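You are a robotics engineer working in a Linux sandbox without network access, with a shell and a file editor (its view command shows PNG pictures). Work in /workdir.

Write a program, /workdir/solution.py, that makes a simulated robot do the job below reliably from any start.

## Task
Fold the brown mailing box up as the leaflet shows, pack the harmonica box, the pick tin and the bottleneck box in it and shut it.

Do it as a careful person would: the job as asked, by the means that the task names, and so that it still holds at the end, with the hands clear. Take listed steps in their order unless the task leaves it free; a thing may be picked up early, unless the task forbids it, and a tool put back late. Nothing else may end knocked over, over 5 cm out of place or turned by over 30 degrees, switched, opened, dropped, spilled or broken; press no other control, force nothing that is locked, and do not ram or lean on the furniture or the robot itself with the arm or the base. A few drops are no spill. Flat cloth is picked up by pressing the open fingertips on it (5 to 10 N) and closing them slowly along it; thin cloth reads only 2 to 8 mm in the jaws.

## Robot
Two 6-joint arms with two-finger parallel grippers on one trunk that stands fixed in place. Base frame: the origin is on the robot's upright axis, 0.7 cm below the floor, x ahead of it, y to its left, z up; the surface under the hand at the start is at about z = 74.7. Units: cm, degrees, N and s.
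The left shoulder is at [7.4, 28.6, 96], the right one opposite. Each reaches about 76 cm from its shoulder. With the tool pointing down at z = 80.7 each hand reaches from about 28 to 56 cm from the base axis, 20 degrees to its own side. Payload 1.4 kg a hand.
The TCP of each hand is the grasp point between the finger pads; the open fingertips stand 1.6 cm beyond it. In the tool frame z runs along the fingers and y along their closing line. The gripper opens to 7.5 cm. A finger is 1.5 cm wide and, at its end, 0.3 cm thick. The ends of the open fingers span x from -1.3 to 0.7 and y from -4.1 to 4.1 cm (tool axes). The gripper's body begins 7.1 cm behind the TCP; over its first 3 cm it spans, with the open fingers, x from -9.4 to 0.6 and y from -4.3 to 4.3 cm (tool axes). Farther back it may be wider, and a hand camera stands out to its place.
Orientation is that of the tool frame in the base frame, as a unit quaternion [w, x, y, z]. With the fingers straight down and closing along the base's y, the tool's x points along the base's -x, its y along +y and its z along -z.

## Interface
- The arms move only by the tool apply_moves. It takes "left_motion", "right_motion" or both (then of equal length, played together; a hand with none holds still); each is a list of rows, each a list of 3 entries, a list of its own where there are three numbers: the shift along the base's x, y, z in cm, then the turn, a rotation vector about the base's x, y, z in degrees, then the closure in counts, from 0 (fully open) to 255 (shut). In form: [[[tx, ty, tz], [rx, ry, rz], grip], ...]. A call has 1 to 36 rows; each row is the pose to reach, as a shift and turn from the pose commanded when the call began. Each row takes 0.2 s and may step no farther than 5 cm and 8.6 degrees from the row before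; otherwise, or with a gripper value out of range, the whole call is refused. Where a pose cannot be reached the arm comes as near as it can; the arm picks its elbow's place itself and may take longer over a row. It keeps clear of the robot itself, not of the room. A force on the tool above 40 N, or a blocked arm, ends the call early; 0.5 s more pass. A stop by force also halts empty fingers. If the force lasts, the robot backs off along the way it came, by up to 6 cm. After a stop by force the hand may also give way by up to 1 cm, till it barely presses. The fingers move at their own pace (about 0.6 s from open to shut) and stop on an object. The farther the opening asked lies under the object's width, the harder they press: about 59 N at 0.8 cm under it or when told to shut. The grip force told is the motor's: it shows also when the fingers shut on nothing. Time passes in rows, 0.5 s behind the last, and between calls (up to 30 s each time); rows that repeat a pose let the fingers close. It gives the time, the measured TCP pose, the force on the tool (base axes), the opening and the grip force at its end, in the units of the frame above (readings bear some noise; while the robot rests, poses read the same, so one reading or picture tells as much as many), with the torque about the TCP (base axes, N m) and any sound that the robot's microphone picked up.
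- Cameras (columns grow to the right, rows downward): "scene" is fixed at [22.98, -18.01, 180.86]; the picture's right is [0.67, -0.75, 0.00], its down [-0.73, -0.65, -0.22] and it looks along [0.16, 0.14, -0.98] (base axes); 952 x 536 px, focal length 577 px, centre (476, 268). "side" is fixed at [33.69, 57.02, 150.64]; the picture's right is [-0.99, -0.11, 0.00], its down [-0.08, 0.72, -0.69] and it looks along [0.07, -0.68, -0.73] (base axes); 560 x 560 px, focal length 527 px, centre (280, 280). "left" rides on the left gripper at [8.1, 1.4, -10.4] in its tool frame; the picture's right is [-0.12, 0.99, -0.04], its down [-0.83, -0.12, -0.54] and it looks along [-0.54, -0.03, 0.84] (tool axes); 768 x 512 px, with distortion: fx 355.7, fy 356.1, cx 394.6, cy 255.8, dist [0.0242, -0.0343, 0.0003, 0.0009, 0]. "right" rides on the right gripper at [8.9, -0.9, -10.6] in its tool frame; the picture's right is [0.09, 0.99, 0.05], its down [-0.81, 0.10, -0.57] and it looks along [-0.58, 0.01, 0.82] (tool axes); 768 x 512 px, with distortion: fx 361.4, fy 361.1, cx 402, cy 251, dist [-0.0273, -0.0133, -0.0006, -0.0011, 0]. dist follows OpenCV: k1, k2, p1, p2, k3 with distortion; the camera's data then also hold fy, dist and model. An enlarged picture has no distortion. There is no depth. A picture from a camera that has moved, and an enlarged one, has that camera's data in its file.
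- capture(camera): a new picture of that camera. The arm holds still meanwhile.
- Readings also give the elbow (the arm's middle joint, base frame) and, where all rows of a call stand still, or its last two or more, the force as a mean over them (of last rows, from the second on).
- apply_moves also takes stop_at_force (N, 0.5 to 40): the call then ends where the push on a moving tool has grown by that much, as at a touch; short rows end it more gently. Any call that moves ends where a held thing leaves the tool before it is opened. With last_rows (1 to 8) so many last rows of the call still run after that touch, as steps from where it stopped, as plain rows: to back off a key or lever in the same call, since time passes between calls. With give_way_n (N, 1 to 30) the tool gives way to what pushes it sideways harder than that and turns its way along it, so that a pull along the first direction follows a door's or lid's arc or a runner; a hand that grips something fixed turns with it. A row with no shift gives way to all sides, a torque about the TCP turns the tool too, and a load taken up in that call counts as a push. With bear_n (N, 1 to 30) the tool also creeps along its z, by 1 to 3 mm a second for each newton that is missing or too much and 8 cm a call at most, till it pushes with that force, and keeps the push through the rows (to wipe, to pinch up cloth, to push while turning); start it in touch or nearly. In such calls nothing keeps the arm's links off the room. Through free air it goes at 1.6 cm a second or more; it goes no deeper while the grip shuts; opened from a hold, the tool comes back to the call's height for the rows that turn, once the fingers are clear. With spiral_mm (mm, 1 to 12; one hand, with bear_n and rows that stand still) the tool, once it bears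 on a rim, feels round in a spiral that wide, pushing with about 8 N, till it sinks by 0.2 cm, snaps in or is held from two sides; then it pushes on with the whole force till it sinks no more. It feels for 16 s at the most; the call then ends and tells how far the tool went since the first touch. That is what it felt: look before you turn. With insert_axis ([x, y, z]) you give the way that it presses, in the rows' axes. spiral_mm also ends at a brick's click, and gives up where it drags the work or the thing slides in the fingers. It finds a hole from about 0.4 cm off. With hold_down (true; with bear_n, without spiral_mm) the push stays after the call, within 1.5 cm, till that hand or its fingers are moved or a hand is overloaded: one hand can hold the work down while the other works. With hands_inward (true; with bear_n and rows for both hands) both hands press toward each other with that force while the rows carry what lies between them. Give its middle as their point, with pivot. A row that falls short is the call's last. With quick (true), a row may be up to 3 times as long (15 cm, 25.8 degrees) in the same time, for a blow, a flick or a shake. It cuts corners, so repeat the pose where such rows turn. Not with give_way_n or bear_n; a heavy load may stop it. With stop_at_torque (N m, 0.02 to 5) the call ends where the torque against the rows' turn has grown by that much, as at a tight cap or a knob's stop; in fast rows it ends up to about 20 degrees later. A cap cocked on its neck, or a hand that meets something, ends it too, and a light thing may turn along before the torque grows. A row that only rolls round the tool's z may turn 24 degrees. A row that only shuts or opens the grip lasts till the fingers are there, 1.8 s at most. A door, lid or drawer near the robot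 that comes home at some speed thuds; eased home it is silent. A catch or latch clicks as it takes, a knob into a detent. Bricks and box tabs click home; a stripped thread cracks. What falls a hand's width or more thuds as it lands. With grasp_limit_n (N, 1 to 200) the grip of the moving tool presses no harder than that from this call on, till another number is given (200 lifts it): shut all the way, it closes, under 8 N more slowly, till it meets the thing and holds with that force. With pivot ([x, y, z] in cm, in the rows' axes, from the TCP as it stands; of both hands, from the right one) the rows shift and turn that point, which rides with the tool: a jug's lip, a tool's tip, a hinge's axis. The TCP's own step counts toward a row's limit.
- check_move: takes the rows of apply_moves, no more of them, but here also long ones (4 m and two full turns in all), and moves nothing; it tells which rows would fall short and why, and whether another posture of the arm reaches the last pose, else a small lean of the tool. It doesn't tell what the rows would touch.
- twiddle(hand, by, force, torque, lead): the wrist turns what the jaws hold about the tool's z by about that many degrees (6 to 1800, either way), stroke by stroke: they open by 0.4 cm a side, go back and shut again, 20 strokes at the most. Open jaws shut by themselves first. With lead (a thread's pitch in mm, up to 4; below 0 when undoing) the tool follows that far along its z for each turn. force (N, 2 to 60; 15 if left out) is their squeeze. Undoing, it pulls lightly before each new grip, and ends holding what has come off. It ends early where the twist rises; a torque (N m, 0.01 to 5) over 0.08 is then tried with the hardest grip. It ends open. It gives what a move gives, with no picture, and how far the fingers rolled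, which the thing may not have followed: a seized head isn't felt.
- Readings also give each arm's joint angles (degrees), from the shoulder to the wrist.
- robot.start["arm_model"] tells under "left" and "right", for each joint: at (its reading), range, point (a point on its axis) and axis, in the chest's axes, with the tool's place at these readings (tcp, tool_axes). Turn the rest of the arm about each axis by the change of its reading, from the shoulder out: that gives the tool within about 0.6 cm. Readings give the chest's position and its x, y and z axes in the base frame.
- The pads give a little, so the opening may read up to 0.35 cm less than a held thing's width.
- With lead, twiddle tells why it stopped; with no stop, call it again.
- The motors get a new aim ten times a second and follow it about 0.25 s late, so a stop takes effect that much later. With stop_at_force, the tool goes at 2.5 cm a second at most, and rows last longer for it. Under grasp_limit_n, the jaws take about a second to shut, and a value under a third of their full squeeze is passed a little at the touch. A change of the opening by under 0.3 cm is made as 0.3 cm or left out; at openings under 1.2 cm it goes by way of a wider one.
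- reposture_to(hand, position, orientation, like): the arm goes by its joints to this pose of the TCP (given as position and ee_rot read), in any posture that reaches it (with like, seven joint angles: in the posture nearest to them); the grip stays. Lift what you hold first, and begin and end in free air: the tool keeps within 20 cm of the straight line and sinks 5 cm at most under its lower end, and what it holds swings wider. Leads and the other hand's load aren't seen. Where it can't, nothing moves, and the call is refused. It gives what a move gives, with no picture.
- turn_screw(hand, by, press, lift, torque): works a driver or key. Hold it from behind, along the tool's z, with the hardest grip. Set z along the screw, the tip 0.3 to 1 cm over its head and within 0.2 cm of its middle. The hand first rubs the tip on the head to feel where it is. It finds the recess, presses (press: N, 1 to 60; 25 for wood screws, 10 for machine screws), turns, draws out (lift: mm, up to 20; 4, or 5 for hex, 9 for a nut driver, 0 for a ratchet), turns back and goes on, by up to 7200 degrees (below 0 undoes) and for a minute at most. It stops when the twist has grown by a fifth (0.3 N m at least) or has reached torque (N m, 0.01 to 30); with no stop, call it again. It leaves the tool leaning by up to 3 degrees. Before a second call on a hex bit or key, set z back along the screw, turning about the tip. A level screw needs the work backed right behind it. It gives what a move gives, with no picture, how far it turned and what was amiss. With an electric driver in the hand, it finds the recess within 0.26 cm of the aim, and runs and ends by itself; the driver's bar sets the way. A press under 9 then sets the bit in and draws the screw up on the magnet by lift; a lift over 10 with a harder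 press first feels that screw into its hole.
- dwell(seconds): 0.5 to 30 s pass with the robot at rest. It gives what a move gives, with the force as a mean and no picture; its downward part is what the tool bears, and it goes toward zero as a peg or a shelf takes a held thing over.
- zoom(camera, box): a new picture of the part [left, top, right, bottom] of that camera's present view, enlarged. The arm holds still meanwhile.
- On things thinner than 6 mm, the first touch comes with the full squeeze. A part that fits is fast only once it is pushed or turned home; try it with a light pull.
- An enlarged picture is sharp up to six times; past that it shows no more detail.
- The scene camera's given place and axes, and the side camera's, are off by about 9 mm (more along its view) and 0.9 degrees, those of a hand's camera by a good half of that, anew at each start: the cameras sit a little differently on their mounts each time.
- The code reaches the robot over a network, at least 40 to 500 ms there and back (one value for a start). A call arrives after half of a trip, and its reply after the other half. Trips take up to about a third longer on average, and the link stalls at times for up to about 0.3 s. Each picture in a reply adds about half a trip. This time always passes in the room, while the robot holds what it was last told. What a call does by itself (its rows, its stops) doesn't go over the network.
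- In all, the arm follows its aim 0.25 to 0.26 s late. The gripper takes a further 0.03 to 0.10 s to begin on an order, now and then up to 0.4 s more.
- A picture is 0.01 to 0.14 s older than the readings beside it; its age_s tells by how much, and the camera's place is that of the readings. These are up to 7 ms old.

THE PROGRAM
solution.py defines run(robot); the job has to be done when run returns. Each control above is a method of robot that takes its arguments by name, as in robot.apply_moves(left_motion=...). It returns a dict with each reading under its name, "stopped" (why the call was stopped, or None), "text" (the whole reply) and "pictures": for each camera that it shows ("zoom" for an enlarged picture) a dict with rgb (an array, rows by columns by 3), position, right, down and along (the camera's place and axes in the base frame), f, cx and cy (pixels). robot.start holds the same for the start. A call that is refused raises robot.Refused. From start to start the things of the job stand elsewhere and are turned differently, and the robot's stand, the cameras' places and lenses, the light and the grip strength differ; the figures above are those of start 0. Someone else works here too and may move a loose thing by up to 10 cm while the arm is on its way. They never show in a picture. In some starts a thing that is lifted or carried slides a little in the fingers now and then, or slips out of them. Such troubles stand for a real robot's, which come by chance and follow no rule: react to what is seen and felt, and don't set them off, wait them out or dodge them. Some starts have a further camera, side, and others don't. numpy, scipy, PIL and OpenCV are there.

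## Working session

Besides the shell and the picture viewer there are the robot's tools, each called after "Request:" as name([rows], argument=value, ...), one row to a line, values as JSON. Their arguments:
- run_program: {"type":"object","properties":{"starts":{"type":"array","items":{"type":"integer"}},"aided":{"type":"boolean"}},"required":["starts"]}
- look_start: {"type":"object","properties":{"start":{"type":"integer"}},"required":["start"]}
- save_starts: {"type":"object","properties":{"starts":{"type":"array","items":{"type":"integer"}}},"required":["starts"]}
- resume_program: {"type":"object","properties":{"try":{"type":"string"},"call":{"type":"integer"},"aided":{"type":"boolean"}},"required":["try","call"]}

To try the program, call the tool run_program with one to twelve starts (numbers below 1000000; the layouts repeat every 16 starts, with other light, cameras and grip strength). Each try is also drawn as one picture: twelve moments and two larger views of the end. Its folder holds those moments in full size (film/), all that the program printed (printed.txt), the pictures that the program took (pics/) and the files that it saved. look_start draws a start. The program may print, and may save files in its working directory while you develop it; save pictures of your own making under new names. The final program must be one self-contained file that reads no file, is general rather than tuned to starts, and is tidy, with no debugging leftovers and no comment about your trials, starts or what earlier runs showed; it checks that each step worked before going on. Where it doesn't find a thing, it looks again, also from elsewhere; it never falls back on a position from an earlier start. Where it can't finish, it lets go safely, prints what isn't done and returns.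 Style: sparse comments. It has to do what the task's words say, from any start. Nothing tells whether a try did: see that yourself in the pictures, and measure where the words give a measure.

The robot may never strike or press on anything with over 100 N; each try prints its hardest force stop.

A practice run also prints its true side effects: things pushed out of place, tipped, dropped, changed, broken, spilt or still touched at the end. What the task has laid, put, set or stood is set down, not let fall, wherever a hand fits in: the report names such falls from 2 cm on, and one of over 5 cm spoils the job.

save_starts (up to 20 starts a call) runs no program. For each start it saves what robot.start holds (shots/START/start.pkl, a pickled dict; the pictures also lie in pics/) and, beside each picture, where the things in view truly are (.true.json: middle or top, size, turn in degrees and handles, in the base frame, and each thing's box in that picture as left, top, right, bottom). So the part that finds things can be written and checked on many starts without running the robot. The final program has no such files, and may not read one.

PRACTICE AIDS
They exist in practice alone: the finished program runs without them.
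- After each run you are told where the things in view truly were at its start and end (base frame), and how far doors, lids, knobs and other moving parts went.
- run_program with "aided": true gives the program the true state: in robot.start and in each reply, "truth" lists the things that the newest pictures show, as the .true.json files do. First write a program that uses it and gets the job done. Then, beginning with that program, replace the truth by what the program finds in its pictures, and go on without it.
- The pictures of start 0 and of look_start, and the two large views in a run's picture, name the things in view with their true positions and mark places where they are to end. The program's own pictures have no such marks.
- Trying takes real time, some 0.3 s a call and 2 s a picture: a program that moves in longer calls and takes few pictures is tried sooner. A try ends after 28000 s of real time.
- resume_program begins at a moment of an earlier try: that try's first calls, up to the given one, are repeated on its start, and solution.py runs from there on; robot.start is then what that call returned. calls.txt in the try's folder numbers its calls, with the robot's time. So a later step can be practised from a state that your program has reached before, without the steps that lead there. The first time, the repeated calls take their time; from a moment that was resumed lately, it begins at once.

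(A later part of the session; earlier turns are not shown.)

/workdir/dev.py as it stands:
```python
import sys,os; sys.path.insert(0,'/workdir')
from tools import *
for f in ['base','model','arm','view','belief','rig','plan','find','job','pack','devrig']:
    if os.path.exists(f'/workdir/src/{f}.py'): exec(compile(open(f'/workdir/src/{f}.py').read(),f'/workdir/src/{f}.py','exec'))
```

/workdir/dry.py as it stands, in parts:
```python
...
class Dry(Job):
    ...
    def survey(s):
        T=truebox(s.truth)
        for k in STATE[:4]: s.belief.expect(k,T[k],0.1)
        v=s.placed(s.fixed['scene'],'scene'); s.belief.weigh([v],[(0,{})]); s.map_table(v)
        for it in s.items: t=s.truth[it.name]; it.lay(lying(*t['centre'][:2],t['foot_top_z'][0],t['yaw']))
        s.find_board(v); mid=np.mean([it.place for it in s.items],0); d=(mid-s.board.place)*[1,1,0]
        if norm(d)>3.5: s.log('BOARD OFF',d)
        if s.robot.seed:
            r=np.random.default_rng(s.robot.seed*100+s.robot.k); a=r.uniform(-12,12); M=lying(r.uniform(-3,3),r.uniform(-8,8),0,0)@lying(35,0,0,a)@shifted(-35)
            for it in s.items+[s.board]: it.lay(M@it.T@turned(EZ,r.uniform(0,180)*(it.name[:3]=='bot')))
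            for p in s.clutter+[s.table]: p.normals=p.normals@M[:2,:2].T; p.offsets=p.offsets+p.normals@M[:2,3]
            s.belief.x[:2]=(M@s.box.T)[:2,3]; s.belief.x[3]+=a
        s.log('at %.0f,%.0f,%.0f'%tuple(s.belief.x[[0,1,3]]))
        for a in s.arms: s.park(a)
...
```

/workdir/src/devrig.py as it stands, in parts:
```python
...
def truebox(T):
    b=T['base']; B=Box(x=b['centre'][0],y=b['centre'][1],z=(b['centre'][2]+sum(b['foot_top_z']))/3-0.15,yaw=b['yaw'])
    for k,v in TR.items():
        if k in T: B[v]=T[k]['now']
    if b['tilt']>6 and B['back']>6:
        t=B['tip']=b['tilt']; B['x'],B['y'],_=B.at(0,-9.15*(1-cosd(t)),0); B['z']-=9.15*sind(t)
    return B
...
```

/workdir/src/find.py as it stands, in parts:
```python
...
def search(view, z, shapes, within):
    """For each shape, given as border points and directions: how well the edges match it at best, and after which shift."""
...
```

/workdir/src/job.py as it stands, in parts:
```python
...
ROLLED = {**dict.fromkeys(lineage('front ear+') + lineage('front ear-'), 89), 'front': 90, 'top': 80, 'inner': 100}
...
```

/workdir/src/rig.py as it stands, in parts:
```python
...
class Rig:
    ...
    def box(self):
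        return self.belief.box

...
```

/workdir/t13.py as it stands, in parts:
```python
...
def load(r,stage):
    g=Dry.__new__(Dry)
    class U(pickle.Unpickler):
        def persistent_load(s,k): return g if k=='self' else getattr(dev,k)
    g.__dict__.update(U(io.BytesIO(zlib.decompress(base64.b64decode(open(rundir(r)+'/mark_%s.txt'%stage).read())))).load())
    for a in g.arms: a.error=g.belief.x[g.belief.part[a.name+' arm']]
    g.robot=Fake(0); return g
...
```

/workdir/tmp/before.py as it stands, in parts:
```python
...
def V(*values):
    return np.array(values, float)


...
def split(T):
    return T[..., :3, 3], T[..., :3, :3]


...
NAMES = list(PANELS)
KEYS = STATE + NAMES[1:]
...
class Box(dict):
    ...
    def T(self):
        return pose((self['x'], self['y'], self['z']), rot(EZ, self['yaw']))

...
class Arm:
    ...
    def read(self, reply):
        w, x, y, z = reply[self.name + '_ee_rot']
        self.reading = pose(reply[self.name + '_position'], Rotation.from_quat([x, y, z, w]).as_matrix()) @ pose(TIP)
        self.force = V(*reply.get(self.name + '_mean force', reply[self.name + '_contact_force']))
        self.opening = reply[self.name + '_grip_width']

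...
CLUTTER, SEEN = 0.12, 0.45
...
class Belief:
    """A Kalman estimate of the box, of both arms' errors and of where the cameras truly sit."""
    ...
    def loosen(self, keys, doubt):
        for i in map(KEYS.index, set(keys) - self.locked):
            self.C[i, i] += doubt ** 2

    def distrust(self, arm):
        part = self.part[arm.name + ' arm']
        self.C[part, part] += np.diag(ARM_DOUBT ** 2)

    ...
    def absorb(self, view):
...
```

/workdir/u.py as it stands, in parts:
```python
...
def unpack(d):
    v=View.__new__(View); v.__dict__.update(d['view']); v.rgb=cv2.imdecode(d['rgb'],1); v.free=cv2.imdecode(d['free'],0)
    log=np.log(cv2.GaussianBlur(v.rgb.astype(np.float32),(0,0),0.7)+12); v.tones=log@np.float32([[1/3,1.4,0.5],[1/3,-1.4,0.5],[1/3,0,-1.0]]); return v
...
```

```bash
cd /workdir && cat > t27.py <<'E'
import glob,re,sys
for f in sorted(sum([glob.glob('/workdir/runs/%s*/long.txt'%r) for r in sys.argv[1:]],[])):
    st={}; lines=open(f).read().split('\n'); k=0; out=''; err=''
    for i,l in enumerate(lines):
        prev=dict(st)
        for n,v in re.findall(r' ([A-Z]+[+-]?)=(-?\d+)',l): st[n]=int(v)
        if '] tuck' in l:
            hands=re.findall(r'\| ([LR])\[(\S+) (\S+) (\S+)\] F\[(\S+) (\S+) (\S+)\]',l)
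            h=min(hands,key=lambda h:float(h[2])); o=max(hands,key=lambda h:float(h[2]))
            if k==0:
                m=re.search(r'ERR\((.*?)\)',l)
                out='%-14s W%d/%d %s pre %d+%d R(%s %s)'%(f.split('/')[-2].replace('start',''),prev.get('W-',0),prev.get('W+',0),h[0],prev['B'],prev['L'],o[2],o[3]); err=m.group(1) if m else ''
            if k<3: out+=' | %d+%d f%-3d %s %4s'%(st['B'],st['L'],st['FL'],h[2],h[3])+(' F%s'%h[5] if k==1 else '')
            k+=1
        elif k: print(out,err); k=0
E
python3 t27.py 09[5-9] 10 | grep -v "^104"
```

```text
095_80         W95/92 L pre 90+63 R(6.3 5.6) | 90+68 f61  -7.5 10.8 | 85+72 f96  -5.3 10.1 F-2 | 87+87 f91  -5.6  6.0 
095_82         W95/90 L pre 90+63 R(6.3 5.7) | 90+67 f63  -7.5 10.9 | 85+71 f98  -5.3 10.2 F-2 | 87+86 f91  -5.7  6.0 -1.0 -0.4 +0.2 -0
095_83         W97/87 L pre 90+63 R(6.3 5.7) | 90+68 f60  -7.7 10.9 | 85+73 f92  -5.4 10.2 F-5 | 87+86 f92  -5.6  6.3 -0.7 -0.8 +0.1 -1
095_85         W89/96 R pre 90+67 R(6.4 5.5) | 90+71 f55  -7.6 10.8 | 86+76 f86  -5.6 10.0 F-5 | 86+87 f91  -5.6  6.0 
095_86         W96/93 L pre 90+64 R(6.3 5.6) | 90+68 f61  -7.5 10.8 | 85+72 f94  -5.3 10.2 F-2 | 87+87 f91  -5.5  6.0 
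095_87         W97/90 L pre 90+61 R(6.3 5.7) | 90+67 f64  -7.6 10.9 | 85+71 f95  -5.2 10.1 F-2 | 87+86 f91  -5.4  6.1 -1.0 -0.5 +0.2 +0
095_89         W96/91 L pre 90+63 R(6.4 5.6) | 90+68 f61  -7.6 10.9 | 85+72 f94  -5.3 10.2 F-3 | 87+86 f91  -5.6  6.1 
095_91         W94/87 L pre 90+63 R(6.3 5.6) | 90+68 f61  -7.7 10.9 | 85+73 f93  -5.4 10.2 F-3 | 87+86 f91  -5.6  6.2 +0.2 -0.7 +0.1 -0
095_92         W93/97 R pre 90+63 R(6.4 5.5) | 90+68 f62  -7.6 10.9 | 86+74 f88  -5.4 10.1 F-3 | 86+80 f88  -5.3  7.8 
095_92         W93/97 R pre 86+70 R(6.4 5.8) | 86+74 f42  -7.6 11.3 | 86+74 f87  -5.5 10.2 F-5 | 86+80 f89  -5.6  7.8 +0.3 +0.5 +0.1 +1
095_92         W93/97 R pre 86+80 R(6.4 5.7) | 86+80 f89  -7.7  8.6 | 86+80 f89  -5.8  8.5 F-4 | 86+86 f91  -5.6  6.2 +0.3 +0.7 +0.1 +1
095_93         W97/92 L pre 90+66 R(6.4 5.1) | 90+69 f54  -7.7 11.0 | 86+76 f85  -5.4 10.1 F-4 | 86+85 f91  -5.4  6.2 
095_94         W95/90 L pre 90+62 R(6.4 5.5) | 90+68 f60  -7.8 10.9 | 85+72 f94  -5.2 10.1 F-3 | 87+87 f91  -5.4  5.8 -0.7 -0.4 +0.1 -0
095_95         W98/93 L pre 90+65 R(6.3 5.6) | 90+68 f59  -7.6 10.8 | 86+71 f96  -5.4 10.1 F-4 | 86+86 f91  -5.7  6.1 
096_92         W0/0 R pre 90+63 R(6.3 5.8) | 90+68 f61  -7.5 11.0 | 85+72 f100 -5.1 10.3 F-5 | 87+86 f91  -5.4  6.2 Traceback (most recent call last):
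  File "/workdir/t27.py", line 13, in <module>
    if k<3: out+=' | %d+%d f%-3d %s %4s'%(st['B'],st['L'],st['FL'],h[2],h[3])+(' F%s'%h[5] if k==1 else '')
                                                          ~~^^^^^^
KeyError: 'FL'
```

```bash
cd /workdir && sed -i "s/st={};/st=dict(FL=55);/" t27.py; python3 t27.py 09[7-9] 10 | grep -v "^104"
```

```text
097_21         W0/0 R pre 90+67 R(6.3 5.5) | 90+71 f55  -7.4 10.6 | 86+76 f93  -5.4 10.0 F-6 | 86+84 f93  -5.3  6.4 -0.6 -0.5 +0.2 -1
098_72         W0/0 L pre 90+61 R(6.2 5.9) | 90+66 f61  -7.7 11.0 | 85+69 f105 -4.6 10.3 F-3 | 87+86 f95  -5.1  6.0 -1.8 +0.6 +0.4 +1
100_103        W96/89 L pre 90+64 R(6.3 5.6) | 90+68 f58  -7.5 10.9 | 85+72 f100 -5.1 10.3 F-3 | 87+86 f91  -5.4  6.2 -0.8 -0.1 +0.2 -0
100_105        W97/86 L pre 90+64 R(6.3 5.5) | 90+68 f61  -7.5 11.0 | 85+74 f98  -5.0 10.3 F-4 | 87+86 f91  -5.3  6.2 -0.3 -0.6 +0.1 -1
100_107        W96/92 L pre 90+64 R(6.3 5.7) | 90+68 f58  -7.6 10.8 | 85+72 f102 -5.0 10.1 F-4 | 87+86 f91  -5.5  6.2 
100_111        W97/90 L pre 90+63 R(6.3 5.6) | 90+68 f60  -7.5 10.7 | 85+72 f101 -5.0 10.4 F-3 | 87+86 f92  -5.3  6.2 
100_115        W92/94 R pre 90+65 R(6.1 5.8) | 90+68 f58  -7.7 10.7 | 86+72 f102 -5.1 10.0 F-3 | 86+86 f94  -5.5  6.0 -1.0 -0.4 -0.1 -1
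100_131        W91/88 L pre 90+64 R(6.4 5.6) | 90+68 f61  -7.6 10.7 | 85+72 f100 -5.0 10.2 F-4 | 87+85 f91  -5.4  6.4 -0.8 -0.6 +0.3 -1
100_147        W92/85 L pre 90+63 R(6.3 5.7) | 90+68 f64  -7.4 10.7 | 85+72 f97  -5.1 10.3 F-4 | 87+85 f91  -5.2  6.4 -0.8 -0.8 +0.2 -1
100_163        W96/89 L pre 90+61 R(6.4 5.8) | 90+67 f65  -7.5 10.8 | 85+71 f100 -4.9 10.4 F-4 | 87+85 f91  -5.3  6.3 -0.8 -0.8 +0.1 -0
100_1651       W94/85 L pre 90+62 R(6.3 5.7) | 90+67 f65  -7.5 10.8 | 85+71 f98  -5.0 10.3 F-3 | 87+85 f92  -5.3  6.4 -0.7 -0.8 +0.0 -0
100_1702       W95/92 L pre 90+64 R(6.4 5.7) | 90+68 f60  -7.4 10.8 | 85+72 f103 -4.9 10.3 F-3 | 87+86 f91  -5.3  6.2 
100_1790       W97/89 L pre 90+63 R(6.4 5.6) | 90+68 f63  -7.4 10.7 | 85+72 f99  -4.9 10.3 F-2 | 85+81 f112 -4.5  7.1 -0.8 -0.2 +0.2 +1
100_1790       W97/89 L pre 85+81 R(6.4 5.8) | 85+81 f92  -7.7  8.6 | 85+81 f95  -5.4  8.4 F-4 | 85+87 f91  -5.4  6.1 -0.7 -0.4 +0.2 -0
100_99         W91/96 R pre 90+65 R(6.4 5.8) | 90+68 f64  -7.4 10.7 | 86+71 f102 -5.3 10.1 F-4 | 86+86 f94  -5.8  6.1 -0.9 -0.2 -0.1 -1
105_169        W96/95 L pre 90+66 R(6.3 5.4) | 90+69 f59  -7.5 10.9 | 85+74 f97  -5.3 10.2 F-4 | 85+86 f91  -5.3  6.2 -0.2 -0.6 +0.1 +0
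105_172        W91/97 R pre 90+66 R(6.4 5.6) | 90+68 f58  -7.4 10.8 | 85+73 f98  -5.0 10.2 F-4 | 87+86 f91  -5.3  6.1 
105_173        W96/91 L pre 90+62 R(6.2 5.8) | 90+67 f62  -7.7 10.9 | 86+70 f106 -4.8 10.2 F-3 | 86+87 f98  -5.3  6.0 
105_177        W98/93 L pre 90+62 R(6.3 5.7) | 90+68 f63  -7.6 10.8 | 85+71 f101 -5.0 10.3 F-2 | 87+86 f91  -5.4  6.1 -1.0 +0.4 +0.2 +2
105_179        W91/97 R pre 90+64 R(6.4 5.6) | 90+68 f62  -7.7 10.7 | 85+73 f98  -5.1 10.2 F-2 | 87+86 f91  -5.4  6.2 -0.9 +0.0 -0.1 -1
105_181        W92/96 R pre 90+66 R(6.3 5.6) | 90+70 f59  -7.4 10.8 | 85+73 f98  -5.2 10.2 F-6 | 85+85 f91  -5.4  6.3 -0.7 -0.5 +0.0 -2
105_187        W97/92 L pre 90+72 R(6.3 5.7) | 90+72 f56  -7.5 10.7 | 86+79 f69  -5.6 10.0 F-3 | 86+88 f42  -5.8  6.8 
105_187        W97/92 L pre 88+74 R(6.5 5.8) | 88+74 f30  -8.0 11.7 | 88+80 f43  -4.5 10.5 F-1 | 88+90 f17  -4.0  6.8 
105_187        W97/92 L pre 88+72 R(6.5 5.9) | 88+72 f36  -7.9 11.6 | 88+81 f43  -4.6 10.4 F-1 | 88+91 f16  -4.1  6.8 
105_187        W97/92 L pre 87+73 R(6.5 5.9) | 87+73 f34  -7.9 11.6 | 87+80 f43  -4.9 10.5 F-2 | 87+91 f13  -5.2  6.7 
105_187        W97/92 L pre 88+72 R(6.5 5.8) | 88+72 f33  -7.9 11.8 | 88+80 f44  -5.3 10.4 F-5 | 88+91 f13  -5.2  6.7 
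105_203        W95/92 L pre 90+64 R(6.3 5.7) | 90+68 f59  -7.6 10.8 | 86+72 f101 -5.0 10.2 F-4 | 86+87 f91  -5.5  6.0 
105_3259       W95/91 L pre 90+70 R(6.3 5.7) | 90+70 f53  -7.5 10.6 | 86+78 f80  -5.7 10.1 F-6 | 86+80 f80  -5.8  7.9 -0.1 -0.5 +0.6 -0
105_3259       W95/91 L pre 90+68 R(6.5 5.9) | 90+68 f56  -7.6 10.8 | 86+75 f97  -5.3 10.1 F-3 | 86+87 f91  -5.7  5.9 -0.1 -0.3 +0.6 -1
105_3279       W94/93 L pre 90+64 R(6.4 5.6) | 90+68 f60  -7.6 10.8 | 85+71 f100 -5.1 10.2 F-4 | 87+85 f93  -5.4  6.3 
105_3390       W96/92 L pre 90+61 R(6.4 5.5) | 90+67 f65  -7.5 10.9 | 85+72 f100 -4.9 10.2 F-3 | 87+86 f91  -5.1  6.0 -0.9 -0.7 +0.2 +0
105_80         W97/91 L pre 90+63 R(6.3 5.7) | 90+66 f65  -7.4 10.9 | 85+70 f103 -4.9 10.2 F-5 | 85+85 f102 -5.2  6.2 
```

```bash
cd /workdir && ./ll 105_start203 578 596 170; echo; ./ll 105_start169 520 536 170; ./lg 105_start187 200 "overbend W+" | grep "spot\|set" | tail -12
```

```text
[580]  | L[0.0 -8.7 7.6] F[1 -0 -0] w2.5 | R[0.1 30.6 11.9] F[0 1 0] w0.0
[581]  | L[0.0 -8.8 3.4] F[2 -0 4] w0.9 | R[0.1 30.6 11.9] F[1 0 0] w0.0
[582] B=90 L=23 | L[0.0 -8.8 3.4] F[1 -0 2] w0.9 | R[-0.0 7.6 13.1] F[-1 0 3] w5.6
[583] BE+=90 | L[0.0 -8.4 4.8] F[5 2 2] w2.4 | R[0.0 7.5 13.1] F[1 0 2] w5.6
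[584] L=51 | L[-0.0 -8.4 4.8] F[1 1 -0] w2.4 | R[-0.5 6.7 7.3] F[-0 1 3] w7.5
[585]  | L[0.1 -15.0 6.4] F[3 1 0] w0.0 | R[-0.5 6.7 7.3] F[-0 0 2] w7.5
[586] L=58 | L[0.1 -15.0 6.4] F[1 0 0] w0.0 | R[-0.4 6.2 6.7] F[3 2 2] w7.5
[587] L=60 | L[0.1 -15.0 6.4] F[-0 0 -1] w0.0 | R[-0.4 6.2 6.3] F[-1 1 3] w7.5
[588] L=64 | L[0.1 -15.0 6.4] F[-0 1 -1] w0.0 | R[-0.2 6.3 5.7] F[-1 0 3] w7.5
[589]  | L[0.0 -7.3 14.2] F[-1 -0 -0] w4.4 | R[-0.2 6.3 5.7] F[-1 -0 2] w7.5
[590]  | L[0.1 -7.2 14.2] F[-2 -1 -2] w4.4 | R[-0.2 6.2 5.7] F[-0 1 2] w7.5
[591]  | L[-0.1 -7.2 14.4] F[-0 -1 -1] w4.4 | R[-0.2 6.3 5.7] F[-1 2 3] w7.5
[592] L=68 FL=59 | L[-0.1 -7.6 10.8] F[-1 0 2] w4.4 | R[-0.3 6.3 5.7] F[-1 1 2] w7.5
[593] B=86 L=72 FL=101 | L[0.0 -5.0 10.2] F[0 -4 2] w4.4 | R[-0.2 6.5 5.5] F[0 2 2] w7.5
[594] L=87 FL=91 | L[0.1 -5.5 6.0] F[0 -4 0] w4.4 | R[-0.1 6.7 5.3] F[-1 1 2] w7.5
[595] L=94 FL=86 | L[-0.0 -5.9 5.2] F[3 0 5] w4.4 | R[-0.1 6.7 5.3] F[-1 1 2] w7.5

[521]  | L[-0.1 -8.8 7.8] F[-0 0 -1] w2.5 | R[1.8 30.4 11.7] F[-1 1 -0] w0.0
[522]  | L[-0.1 -8.8 7.8] F[-0 1 0] w2.5 | R[1.6 30.5 11.9] F[1 -1 -1] w0.0
[523]  | L[-0.1 -8.9 3.2] F[2 -1 1] w0.9 | R[1.6 30.5 11.9] F[0 0 -1] w0.0
[524] B=90 L=22 | L[-0.1 -8.9 3.2] F[2 -1 0] w0.9 | R[1.4 7.6 13.3] F[-2 1 2] w5.6
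[525] L=19 | L[-0.1 -8.8 4.7] F[-4 0 -1] w2.4 | R[1.4 7.6 13.3] F[1 0 1] w5.6
[526] L=45 | L[-0.1 -8.8 4.6] F[-0 0 1] w2.4 | R[1.1 7.0 7.5] F[0 0 2] w7.4
[527]  | L[0.2 -15.0 6.5] F[-6 -0 -2] w0.0 | R[1.1 7.0 7.5] F[-0 0 3] w7.4
[528] L=53 | L[0.1 -15.1 6.5] F[-0 1 -1] w0.0 | R[1.1 6.4 6.8] F[1 1 1] w7.4
[529] L=60 | L[0.1 -15.1 6.5] F[-1 0 -1] w0.0 | R[1.1 6.1 6.1] F[-4 -1 2] w7.4
[530] L=66 | L[0.1 -15.1 6.5] F[-1 -0 -1] w0.0 | R[1.5 6.3 5.4] F[-3 -1 2] w7.4
[531]  | L[-0.1 -7.2 14.6] F[6 -2 -1] w4.5 | R[1.5 6.3 5.4] F[-2 -1 1] w7.4
[532]  | L[-0.1 -7.1 14.5] F[2 -1 1] w4.5 | R[1.5 6.3 5.4] F[-2 -1 1] w7.4
[533] L=69 FL=59 | L[0.1 -7.5 10.9] F[-1 -1 3] w4.5 | R[1.5 6.3 5.4] F[-2 -1 1] w7.4
[534] B=85 L=74 FL=97 | L[0.1 -5.3 10.2] F[4 -4 0] w4.5 | R[1.5 6.4 5.3] F[-3 -0 1] w7.4
[535] L=86 FL=91 | L[0.1 -5.3 6.2] F[4 -5 1] w4.5 | R[1.5 6.8 5.1] F[-2 0 1] w7.4
[536] L=94 FL=86 | L[-0.1 -5.7 5.2] F[3 -1 4] w4.5 | R[1.5 6.8 5.1] F[-1 -1 1] w7.4
   set overbend W+ 0.30 right
   [476] spot harm sc+si [56.7  9.4 75.2] err [-0.  -0.2  0. ] -1 
   [478] spot pick sc+si [55.9  3.7 75.2] err [ 0.1 -0.3  0. ]  
   [480] spot bott sc+si [52.3 -4.1 75.2] err [-0.  -0.2  0. ] -1 
   [484] spot harm le+sc [56.7  9.4 75.2] err [-0.  -0.2  0. ] -1 
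   [504] spot harm sc+si+le [37.4  0.7 74.6] err [-0.  -0.1  0. ] -1 
   [507] spot pick le+sc [55.7  4.1 75.2] err [-0.1  0.1  0. ]  
   [528] spot pick sc+si+le [42.   6.8 74.7] err [-0.2 -0.3  0.2]  
   [531] spot bott le+sc [52.3 -4.  75.3] err [-0.  -0.1  0.1] -1 
   [553] spot bott sc+si+le [35.2  8.3 74.7] err [ 0.4 -0.1  0.1] +0 
```

```bash
cd /workdir && cat > t28.py <<'E'
from dev import *
for run,ns in (('105_start187',(558,559,562,563,564,590)),('105_start3259',(575,576,579,580,581,610))):
    for n in ns:
        d=pickle.load(open(f'runs/{run}/f{n:04d}.pkl','rb')); b=Belief(); x,C=d['before']
        print(run,n,[v['view']['cam'] for v in d['views']],'%.2f'%d['s'],x[:4].round(1),x[b.part['right arm']][:6].round(1),x[b.part['right arm']][12:].round(1))
E
./py t28.py; cat pics.py; python3 - <<'E'
import cv2,numpy as np
ims=[cv2.imread('/workdir/runs/%s/v%04d.jpg'%k) for k in (('105_start187',559),('105_start187',564),('105_start3259',576),('105_start3259',581))]
cv2.imwrite('/workdir/tmp/v.png',np.vstack([np.hstack(ims[:2]),np.hstack(ims[2:])]))
E
```

```text
105_start187 558 ['left'] 0.75 [  38.1    5.    74.4 -187.7] [ 0.9 -0.9  0.4 -1.1  3.   2.6] [ 0.  -0.4 -0.1 -0.  -0.1 -0.1]
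105_start187 559 ['right'] 0.00 [  38.1    5.    74.4 -187.7] [ 0.9 -0.9  0.4 -1.1  3.   2.6] [ 0.  -0.4 -0.1 -0.  -0.1 -0.1]
105_start187 562 ['scene', 'side', 'right'] 0.72 [  38.1    5.    74.4 -187.7] [ 0.9 -0.9  0.4 -1.1  3.   2.6] [ 0.  -0.4 -0.1 -0.  -0.1 -0.1]
105_start187 563 ['right'] 0.00 [  38.1    4.9   74.4 -187.8] [ 0.9 -0.9  0.4 -1.1  3.   2.6] [ 0.  -0.4 -0.1 -0.  -0.1 -0.1]
105_start187 564 ['right'] 0.57 [  38.1    4.9   74.4 -187.8] [ 0.9 -0.9  0.4 -1.1  3.   2.6] [ 0.  -0.4 -0.1 -0.  -0.1 -0.1]
105_start187 590 ['scene', 'side', 'left'] 0.68 [  38.1    4.9   74.4 -187.7] [ 0.9 -2.4  0.6 -0.3  3.5  3.2] [ 0.  -0.4 -0.1 -0.1  0.  -0. ]
105_start3259 575 ['left'] 0.61 [  38.1    5.2   74.8 -185. ] [ 1.  -2.1  0.7 -0.2  2.7  2.6] [ 0.1 -0.4 -0.1  0.  -0.2 -0.3]
105_start3259 576 ['right'] 0.00 [  38.1    5.2   74.8 -185. ] [ 1.  -2.1  0.7 -0.2  2.7  2.6] [ 0.1 -0.4 -0.1  0.  -0.2 -0.3]
105_start3259 579 ['scene', 'side', 'right'] 0.75 [  38.1    5.2   74.8 -185. ] [ 1.  -2.1  0.7 -0.2  2.7  2.6] [ 0.1 -0.4 -0.1  0.  -0.2 -0.3]
105_start3259 580 ['right'] 0.00 [  38.1    5.2   74.8 -185. ] [ 1.  -2.1  0.7 -0.2  2.7  2.6] [ 0.1 -0.4 -0.1  0.  -0.2 -0.3]
105_start3259 581 ['right'] 0.55 [  38.1    5.2   74.8 -185. ] [ 1.  -2.1  0.7 -0.2  2.7  2.6] [ 0.1 -0.4 -0.1  0.  -0.2 -0.3]
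105_start3259 610 ['scene', 'side', 'left'] 0.76 [  38.1    5.2   74.8 -185. ] [ 0.8 -3.1  0.7  0.2  3.1  2.6] [ 0.  -0.4 -0.1 -0.1 -0.2 -0.3]
"""contact sheet of a run's own scene zooms: RUN from to [cols] [size]"""
import sys,glob,json
import numpy as np
from PIL import Image,ImageDraw
d=sorted(glob.glob(f'/workdir/runs/{sys.argv[1]}*'))[0]; a,b=int(sys.argv[2]),int(sys.argv[3])
c=int(sys.argv[4]) if len(sys.argv)>4 else 6; s=int(sys.argv[5]) if len(sys.argv)>5 else 1560//c
fs=[f for f in sorted(glob.glob(d+'/pics/*_zoom.png')) if a<=int(f.split('/')[-1][:3])<=b]
def pos(f):
    j=json.load(open(f[:-3]+'json')); return j.get('position')
fs=[f for f in fs if pos(f)[2]>140]
p0=json.load(open(sorted(glob.glob(d+'/pics/*_scene.json'))[0]))['position']
fs=[f for f in fs if np.allclose(pos(f),p0,atol=1)]
o=Image.new('RGB',(c*s,((len(fs)+c-1)//c)*s))
for k,f in enumerate(fs):
    im=Image.open(f).convert('RGB').resize((s,s)); ImageDraw.Draw(im).text((4,4),f.split('/')[-1][:3],fill='blue'); o.paste(im,((k%c)*s,(k//c)*s))
o.save('/workdir/tmp/v.png'); print(len(fs))
```

View /workdir/tmp/v.png

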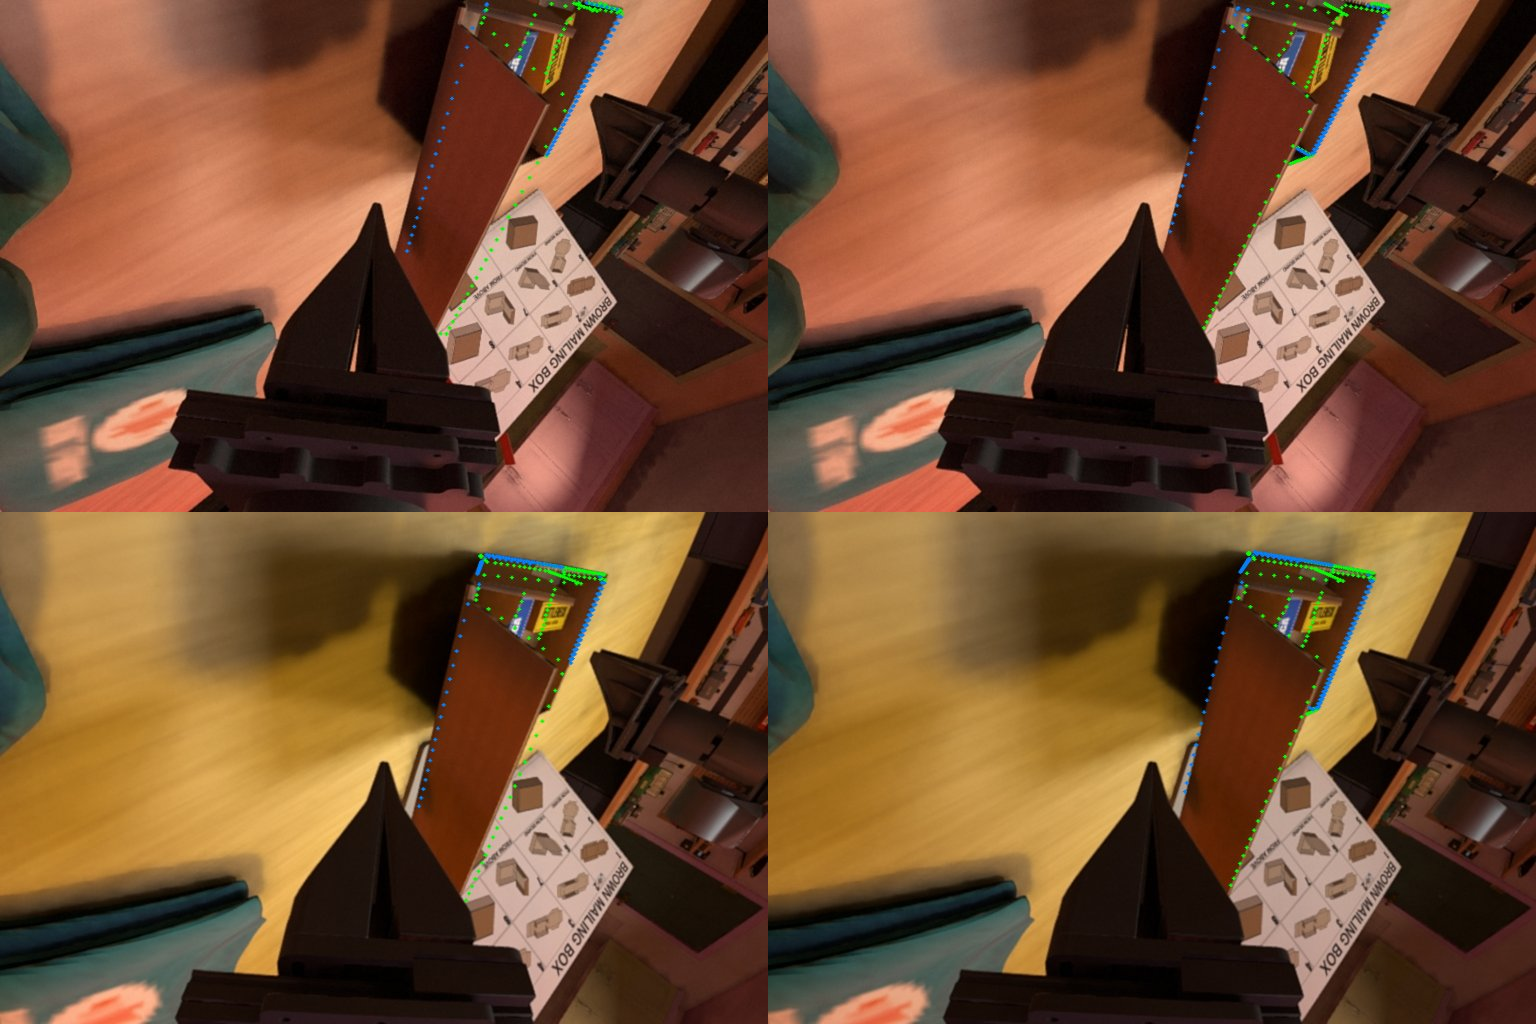

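```bash
cd /workdir && grep -n "def \|^[A-Za-z_]* *=" tools.py; grep -l "distrust\|unpackview\|def unpack" *.py | head; cat t13.py | head -30
```

```text
2:def lastrun(k=1): return sorted(glob.glob('/workdir/runs/*'),key=lambda f:(int(os.path.basename(f).split('_')[0]),os.path.getmtime(f)))[-k]
3:def load(f):
6:_c={}
7:def pic(run,n):
12:def proj(c,P):
18:def sheet(ims,cols,h,out,labels=None):
solution.py
u.py
"""t13.py RUN STAGE [last stage]: dry run from a real run's mark"""
from u import topview, rundir
from dry import *
import dev, io, zlib, base64
def load(r,stage):
    g=Dry.__new__(Dry)
    class U(pickle.Unpickler):
        def persistent_load(s,k): return g if k=='self' else getattr(dev,k)
    g.__dict__.update(U(io.BytesIO(zlib.decompress(base64.b64decode(open(rundir(r)+'/mark_%s.txt'%stage).read())))).load())
    for a in g.arms: a.error=g.belief.x[g.belief.part[a.name+' arm']]
    g.robot=Fake(0); return g
if __name__=='__main__':
    g=load(*sys.argv[1:3]); first=g.box
    try:
        for n in STAGES[STAGES.index(sys.argv[2])+1:STAGES.index((sys.argv+['shut_lid'])[3])+1]: getattr(g,n)()
    except Trouble as e: pass
    cv2.imwrite('/workdir/tmp/v.png',topview(g,[g.box,first],5))
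```

```bash
cd /workdir && grep -n -A12 "def unpack" u.py; grep -n "^def " u.py; cat > t28.py <<'E'
from u import *
for run,ns in (('105_start187',(559,563)),('105_start3259',(576,580))):
    for n in ns:
        d=pickle.load(open(f'runs/{run}/f{n:04d}.pkl','rb')); T=truebox(d['truth'])
        ks=['x','y','z','yaw','tip','back','lid','wing+','wing-']
        print(run,n,'true',V(*[T[k] for k in ks]).round(1), d['truth']['base']['tilt'],d['truth']['base']['foot_top_z'])
        for how in ('plain','back','back+lid','all','arm'):
            b=Belief(); b.x[:],b.C=d['before'][0],d['before'][1].copy()
            if how=='plain': print('  doubt',np.sqrt(np.diag(b.C))[[KEYS.index(k) for k in ks]])
            if how=='back': b.loosen(['back'],3)
            if how=='back+lid': b.loosen(['back','lid'],3)
            if how=='all': b.loosen(NAMES[1:],3)
            if how=='arm': b.distrust(types.SimpleNamespace(name='right'))
            v=unpack(d['views'][0]); f=b.absorb(v)
            print('  ',how,'%.2f %.1f'%(f.support,f.score),f.good,V(*[b.box[k] for k in ks]).round(1),b.x[b.part['right arm']][:6].round(1))
E
sed -i '1a import types' t28.py; ./py t28.py
```

```text
3:def unpack(d):
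4-    v=View.__new__(View); v.__dict__.update(d['view']); v.rgb=cv2.imdecode(d['rgb'],1); v.free=cv2.imdecode(d['free'],0)
5-    log=np.log(cv2.GaussianBlur(v.rgb.astype(np.float32),(0,0),0.7)+12); v.tones=log@np.float32([[1/3,1.4,0.5],[1/3,-1.4,0.5],[1/3,0,-1.0]]); return v
6-def rundir(r): return f'/workdir/runs/{r}' if os.path.isdir(f'/workdir/runs/{r}') else sorted(glob.glob(f'/workdir/runs/{r}*'))[0]
7-def getp(r,name):
8-    d=pickle.load(open(f'{rundir(r)}/{name}.pkl','rb')); d['views']=[unpack(v) for v in d['views']]; return d
9-def topview(g,boxes=(),k=5):
10-    im=np.full((90*k,130*k,3),255,np.uint8); px=lambda P:np.int32(np.stack([(65-P[...,1])*k,(90-P[...,0])*k],-1))
11-    G=np.stack(np.meshgrid(90-np.arange(90*k)/k,65-np.arange(130*k)/k,indexing='ij'),-1)
12-    im[g.table.beside(G)<0]=(200,225,240)
13-    for p in g.things.values(): im[p.beside(G)<0]=im[p.beside(G)<0]*0.7
14-    for s in(1,-1): cv2.circle(im,tuple(map(int,px(V(6,30*s)))),52*k,(0,0,0),1); cv2.circle(im,tuple(map(int,px(V(6,30*s)))),3*k,(0,0,0),-1)
15-    cv2.rectangle(im,tuple(map(int,px(V(14,41)))),tuple(map(int,px(V(-14,-41)))),(0,0,0))
3:def unpack(d):
6:def rundir(r): return f'/workdir/runs/{r}' if os.path.isdir(f'/workdir/runs/{r}') else sorted(glob.glob(f'/workdir/runs/{r}*'))[0]
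7:def getp(r,name):
9:def topview(g,boxes=(),k=5):
105_start187 559 true [ 38.1   5.1  74.2 173.    0.   34.3  -0.9  92.   95.3] 0 [74.2, 74.5]
  doubt [0.12 0.15 0.12 0.19 0.01 0.32 0.38 0.47 0.5 ]
   plain 0.40 0.4 True [  38.1    5.    74.4 -187.7   -0.    35.4   -0.4   87.4   94.9] [ 0.9 -0.9  0.4 -1.   3.   2.6]
   back 0.59 18.6 True [  38.1    4.9   74.4 -187.7   -0.    33.9   -0.5   87.4   94.8] [ 0.8 -0.9  0.4 -1.   3.   2.6]
   back+lid 0.60 18.7 True [  38.1    5.    74.4 -187.7   -0.    34.3   -1.    87.4   94.8] [ 0.8 -0.9  0.4 -1.   3.   2.6]
   all 0.62 20.8 True [  38.1    5.    74.4 -187.7   -0.    34.2   -1.    89.    94.7] [ 0.9 -0.9  0.4 -1.1  3.   2.6]
   arm 0.61 15.8 True [  38.1    5.    74.4 -187.7   -0.    35.    -0.6   87.4   94.5] [ 0.8 -2.3  0.6 -0.4  3.4  2.9]
105_start187 563 true [ 38.1   5.1  74.2 173.    0.   34.3  -0.9  92.   95.3] 0 [74.2, 74.5]
  doubt [0.12 0.15 0.12 0.19 0.01 0.33 0.38 0.45 0.44]
   plain 0.35 -1.9 False [  38.1    4.9   74.4 -187.8   -0.    35.5   -0.5   87.7   94.6] [ 0.9 -0.9  0.4 -1.1  3.   2.6]
   back 0.59 17.7 True [  38.1    4.9   74.4 -187.7   -0.    33.8   -0.4   87.7   94.7] [ 0.8 -0.9  0.4 -1.   3.   2.6]
   back+lid 0.58 17.3 True [  38.1    4.9   74.4 -187.7   -0.    34.4   -1.1   87.7   94.7] [ 0.8 -0.9  0.4 -1.   3.   2.6]
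   all 0.61 20.3 True [  38.1    4.9   74.4 -187.7   -0.    34.3   -1.1   89.2   94.7] [ 0.8 -0.9  0.4 -1.   3.   2.6]
   arm 0.57 12.5 True [  38.1    4.9   74.4 -187.7   -0.    35.3   -0.5   87.7   94.5] [ 0.8 -2.5  0.6 -0.2  3.6  3. ]
105_start3259 576 true [ 38.3   5.5  74.2 176.    0.   34.6  -1.5  91.3  94.8] 0 [74.2, 74.5]
  doubt [0.12 0.15 0.12 0.18 0.01 0.35 0.43 0.43 0.4 ]
   plain 0.30 2.6 False [  38.1    5.2   74.8 -185.    -0.    34.5   -1.2   86.3   93.4] [ 1.  -2.1  0.7 -0.2  2.7  2.6]
   back 0.50 16.9 True [  38.2    5.3   74.8 -185.    -0.    33.7   -1.2   86.2   93.4] [ 1.  -2.1  0.7 -0.2  2.7  2.6]
   back+lid 0.49 16.9 True [  38.2    5.3   74.8 -185.    -0.    34.4   -2.2   86.2   93.4] [ 1.  -2.1  0.7 -0.2  2.7  2.6]
   all 0.62 21.5 True [  38.2    5.3   74.9 -185.    -0.    34.2   -1.6   93.9   93.4] [ 1.  -2.1  0.7 -0.2  2.7  2.6]
   arm 0.55 21.4 True [  38.2    5.3   74.8 -185.    -0.    34.5   -1.2   86.3   93.4] [ 0.8 -3.1  0.7  0.1  3.   2.6]
105_start3259 580 true [ 38.3   5.5  74.2 176.    0.   34.6  -1.5  91.3  94.8] 0 [74.2, 74.5]
  doubt [0.12 0.15 0.12 0.19 0.01 0.38 0.42 0.62 0.52]
   plain 0.30 3.2 False [  38.1    5.2   74.8 -185.    -0.    34.7   -1.2   85.8   93.2] [ 1.  -2.1  0.7 -0.2  2.7  2.6]
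   back 0.48 15.6 True [  38.1    5.2   74.9 -185.    -0.    33.7   -1.2   85.4   93.4] [ 1.  -2.1  0.7 -0.2  2.7  2.6]
   back+lid 0.49 15.9 True [  38.1    5.2   74.8 -185.    -0.    34.3   -2.    85.4   93.4] [ 1.  -2.1  0.7 -0.2  2.7  2.6]
   all 0.54 18.7 True [  38.1    5.2   74.9 -185.    -0.    34.5   -2.    87.8   93.4] [ 1.  -2.1  0.7 -0.2  2.7  2.6]
   arm 0.53 17.4 True [  38.1    5.2   74.8 -185.    -0.    34.6   -1.2   85.2   93.3] [ 1.3 -2.6  0.   0.1  3.   2.6]
```

```bash
cd /workdir && grep -c "40 N" runs/09[3-9]*/log.txt runs/10*/log.txt | grep -v ":0" | tr '\n' ' '; grep -h "40 N" runs/09[3-9]*/log.txt runs/100*/log.txt | cut -c1-70; for a in "105_start3279 100 125" "105_start80 80 116" "105_start172 110 120"; do set -- $a; d=runs/$1; echo $1; awk -F'[][]' -v a=$2 -v b=$3 '$2>=a && $2<=b' $d/long.txt | cut -c1-130; done
```

```text
runs/093_start64/log.txt:1 runs/093_start65/log.txt:1 runs/093_start70/log.txt:1 runs/093_start73/log.txt:2 runs/093_start77/log.txt:1 runs/095_start83/log.txt:1 runs/095_start85/log.txt:1 runs/100_start105/log.txt:1 runs/100_start1790/log.txt:1 runs/105_start172/log.txt:1 runs/105_start177/log.txt:1 runs/105_start203/log.txt:1 runs/105_start3259/log.txt:1 runs/105_start3279/log.txt:1 runs/105_start80/log.txt:2    !! [92] overbend S- stopped in row 3 (left hand): the force on the 
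   !! [252] roll_front stopped in row 2 (right hand): the force on the
   !! [465] stand_up W+ stopped in row 5 (right hand): the force on th
   !! [100] stand_up S+ stopped in row 3 (left hand): the force on the
   !! [239] roll_front stopped in row 5 (right hand): the force on the
   !! [250] roll_front stopped in row 2 (right hand): the force on the
   !! [54] break_crease S- stopped in row 6 (left hand): the force on 
   !! [267] roll_front stopped in row 3 (left hand): the force on the 
   !! [103] stand_up S+ stopped in row 4 (left hand): the force on the
   !! [48] break_crease S- stopped in row 15 (left hand): the force on
105_start3279
[100] break_crease S+: ERR(-0.1 +0.4 +0.4 +0)  | R[11.0 2.1 1.7] F[0 -1 0] w7.3
[101] break_crease S+: ERR(-0.1 +0.4 +0.4 +0)  | R[11.2 1.9 0.3] F[1 3 25] w7.3
[102] break_crease S+: ERR(+0.2 +0.3 +0.4 +0)  | R[10.8 1.9 0.3] F[5 -4 25] w6.3
[103] break_crease S+: ERR(-0.1 +0.4 +0.4 +0) S+=16 | R[10.0 1.9 1.7] F[1 -1 25] w4.0
[104] break_crease S+: ERR(-0.1 +0.4 +0.4 +0)  | R[10.6 1.8 2.6] F[-2 -6 -1] w7.5
[105] break_crease S+: ERR(-0.1 +0.4 +0.4 +0)  | R[9.4 2.0 3.4] F[-1 -7 -2] w7.5
[109] stand_up S+: ERR(-0.1 +0.4 +0.4 -0) 
[110] stand_up S+: ERR(-0.1 +0.4 +0.4 -0)  | L[11.2 -4.1 3.9] F[-2 -0 -0] w7.0
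[112] stand_up S+: ERR(-0.2 +0.4 +0.4 +0)  | L[11.5 -4.3 0.1] F[-1 1 -1] w6.2
[113] stand_up S+: ERR(-0.2 +0.4 +0.4 +0)  | L[11.5 -4.3 0.1] F[-0 -0 -1] w5.0
[114] stand_up S+: ERR(-0.2 +0.4 +0.4 +0)  | L[11.9 -4.3 5.8] F[0 -0 -2] w5.0
[115] stand_up S+: ERR(-0.2 +0.4 +0.4 +0)  | L[11.9 -4.2 5.8] F[-1 -1 -2] w5.0
[116] stand_up S+: ERR(-0.2 +0.4 +0.4 +0) 
[117] stand_up S+: ERR(-0.2 +0.4 +0.4 +0) 
[122] stand_up S+: ERR(-0.2 +0.4 +0.4 +0)  | L[11.2 -3.8 3.7] F[-4 -0 -1] w7.0
[124] stand_up S+: ERR(-0.2 +0.4 +0.5 +0)  | L[11.1 -4.0 3.7] F[1 1 -1] w7.0
[125] stand_up S+: ERR(-0.2 +0.4 +0.5 +0)  | L[11.0 -4.1 3.8] F[1 -0 -1] w7.0
105_start80
[80] break_crease S+: ERR(+0.8 +0.1 +0.1 +0) S+=36 | L[10.9 -6.6 1.5] F[4 0 23] w4.7
[81] break_crease S+: ERR(+0.5 +0.3 +0.1 +1) S+=13 | L[11.4 -6.5 2.4] F[-2 -0 0] w7.5
[82] break_crease S+: ERR(+0.5 +0.3 +0.1 +1)  | L[9.6 -6.8 3.1] F[5 -0 0] w7.5
[86] stand_up S+: ERR(+0.6 +0.3 -0.0 +1)  | L[10.9 -4.0 3.8] F[-4 -3 -1] w6.9
[88] stand_up S+: ERR(+0.6 +0.3 -0.0 +1)  | L[11.1 -4.2 0.0] F[2 -0 8] w4.9
[89] stand_up S+: S+=22 | L[11.5 -4.1 0.6] F[0 1 0] w3.5
[90] stand_up S+: box 36.4 8.6 155 ERR(-1.4 +1.3 -0.0 +1) S+=8 | L[11.4 -4.0 0.8] F[1 -1 2] w0.0
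[91] stand_up S+: ERR(-1.4 +1.3 -0.0 -0) S+=12 | L[11.3 -4.0 6.2] F[0 0 -2] w0.0
[92] stand_up S+: ERR(-1.4 +1.3 -0.0 -0)  | L[11.2 -4.0 6.2] F[0 -1 -1] w0.0
[93] stand_up S+: ERR(-1.4 +1.3 -0.0 -0) 
[94] stand_up S+: ERR(-1.4 +1.3 -0.0 -0) 
[99] stand_up S+: ERR(+0.6 +0.2 -0.0 -0)  | L[11.0 1.1 3.8] F[1 1 2] w7.0
[101] stand_up S+:  | L[10.9 1.4 0.1] F[3 -2 11] w5.2
[102] stand_up S+: S+=15 | L[11.3 1.5 0.5] F[3 2 2] w4.7
[103] stand_up S+: box 37.8 7.0 156 ERR(-0.8 +1.8 -0.0 -0) S+=37 | L[10.2 2.3 2.1] F[3 -1 11] w1.2
[104] stand_up S+: ERR(-1.1 +1.9 -0.0 +1) S+=15 | L[10.9 1.8 1.0] F[0 -1 4] w3.7
[105] stand_up S+: ERR(-1.1 +1.9 -0.0 +1)  | L[11.0 0.2 5.9] F[-4 -1 -1] w3.7
[106] stand_up S+: ERR(-1.1 +1.9 -0.0 +1)  | L[11.0 0.2 5.9] F[-0 0 -1] w3.7
[107] stand_up S+: ERR(-1.1 +1.9 -0.0 +1) 
[108] stand_up S+: ERR(-1.1 +1.9 -0.0 +1)  | L[-0.2 0.1 19.9] F[-2 0 2] w3.7
[113] stand_up S+: 
[114] stand_up S+:  | R[11.1 1.1 4.0] F[-1 -6 -0] w7.0
105_start172
[113] break_crease S+:  | R[11.0 -6.2 2.1] F[-9 -2 1] w7.5
[115] break_crease S+:  | R[10.8 -6.1 1.9] F[1 1 0] w7.5
[116] break_crease S+:  | R[10.8 -6.2 0.3] F[-6 -1 27] w7.4
[117] break_crease S+:  | R[11.0 -6.2 0.1] F[-1 -0 26] w6.0
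[118] break_crease S+: S+=17 | R[11.5 -5.9 1.7] F[2 -0 -1] w4.7
[119] break_crease S+:  | R[11.0 -6.1 1.4] F[1 0 -0] w4.7
[120] break_crease S+:  | R[10.7 -6.2 1.2] F[1 0 -0] w4.2
```

```bash
cd /workdir && cat > t29.py <<'E'
from u import *
import types
for d in sorted(sum([glob.glob('/workdir/runs/%s*'%r) for r in sys.argv[1:]],[])):
    if not os.path.exists(d+'/shots.pkl'): continue
    fs=sorted(glob.glob(d+'/f0*.pkl')); ns=[int(f[-8:-4]) for f in fs]
    for i,n in enumerate(ns[:-1]):
        if ns[i+1]!=n+1: continue
        p=pickle.load(open(fs[i],'rb'))
        if len(p['views'])>1 or p['s']>SEEN: continue
        q=pickle.load(open(fs[i+1],'rb')); cam=p['views'][0]['view']['cam']
        if q['views'][0]['view']['cam']!=cam or 'base' not in p['truth']: continue
        out=''
        for how in ('plain','crease','arm','both'):
            b=Belief(); b.x[:],b.C=p['before'][0],p['before'][1].copy(); x0=b.x.copy()
            if b.box['inner']>90: b.locked=set(ROLLED)
            if how in('crease','both'): b.loosen([k for k in KEYS[4:] if abs(b.box[k])>5],3)
            if how in('arm','both'): b.distrust(types.SimpleNamespace(name=cam))
            v=unpack(p['views'][0]); f=b.absorb(v)
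            out+=' | %s %.2f %4.1f d%.1f'%(how,f.support,f.score,norm((v.terms@(b.x-x0))[3:]))
        print(d.split('/')[-1],n,p['tag'],cam[0],out,flush=True)
E
./py t29.py 09 10
```

```text
093_start65 521 shut r  | plain 0.52 19.8 d0.0 | crease 0.53 21.8 d0.0 | arm 0.53 23.5 d0.4 | both 0.54 24.2 d0.2
093_start66 118 fold_ear FE+ l  | plain 0.40  6.0 d0.1 | crease 0.43  9.6 d0.1 | arm 0.40 10.9 d0.2 | both 0.41 12.9 d0.2
093_start66 208 roll_front l  | plain 0.44  2.4 d0.2 | crease 0.61 30.6 d0.1 | arm 0.46  6.9 d0.8 | both 0.64 37.2 d0.3
093_start66 500 shut r  | plain 0.44 13.2 d0.0 | crease 0.50 16.4 d0.0 | arm 0.45 15.7 d0.1 | both 0.51 19.1 d0.3
093_start77 164 fold_ear BE+ l  | plain 0.47  4.5 d0.1 | crease 0.51  8.2 d0.1 | arm 0.53 21.1 d0.7 | both 0.60 30.0 d0.6
093_start77 230 roll_front l  | plain 0.21 -37.1 d0.0 | crease 0.24 -27.9 d0.0 | arm 0.55 30.5 d0.9 | both 0.72 53.4 d0.8
095_start85 204 fold_ear BE- l  | plain 0.44 10.6 d0.0 | crease 0.49 13.5 d0.0 | arm 0.42 11.1 d0.1 | both 0.54 13.3 d0.7
095_start92 527 shut l  | plain 0.32 16.7 d0.0 | crease 0.64 21.7 d0.0 | arm 0.33 17.7 d0.3 | both 0.65 22.5 d0.1
100_start1790 519 shut r  | plain 0.59 17.0 d0.0 | crease 0.65 17.8 d0.0 | arm 0.58 19.1 d0.2 | both 0.73 20.4 d0.2
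100_start99 630 shut l  | plain 0.40 11.6 d0.0 | crease 0.49 18.1 d0.0 | arm 0.51 20.6 d0.3 | both 0.53 23.2 d0.3
104_start3259 202 shut r  | plain 0.40  3.7 d0.0 | crease 0.66 27.0 d0.0 | arm 0.45  6.7 d0.5 | both 0.67 27.5 d0.1
104_start3259 260 shut r  | plain 0.35  1.4 d0.0 | crease 0.34  0.7 d0.0 | arm 0.40  4.4 d0.2 | both 0.39  3.5 d0.1
105_start187 563 shut r  | plain 0.35 -1.9 d0.0 | crease 0.59 18.4 d0.0 | arm 0.57 12.5 d0.8 | both 0.66 23.1 d0.2
105_start3259 580 shut r  | plain 0.30  3.2 d0.0 | crease 0.52 18.2 d0.0 | arm 0.53 17.4 d0.6 | both 0.56 21.2 d0.4
```

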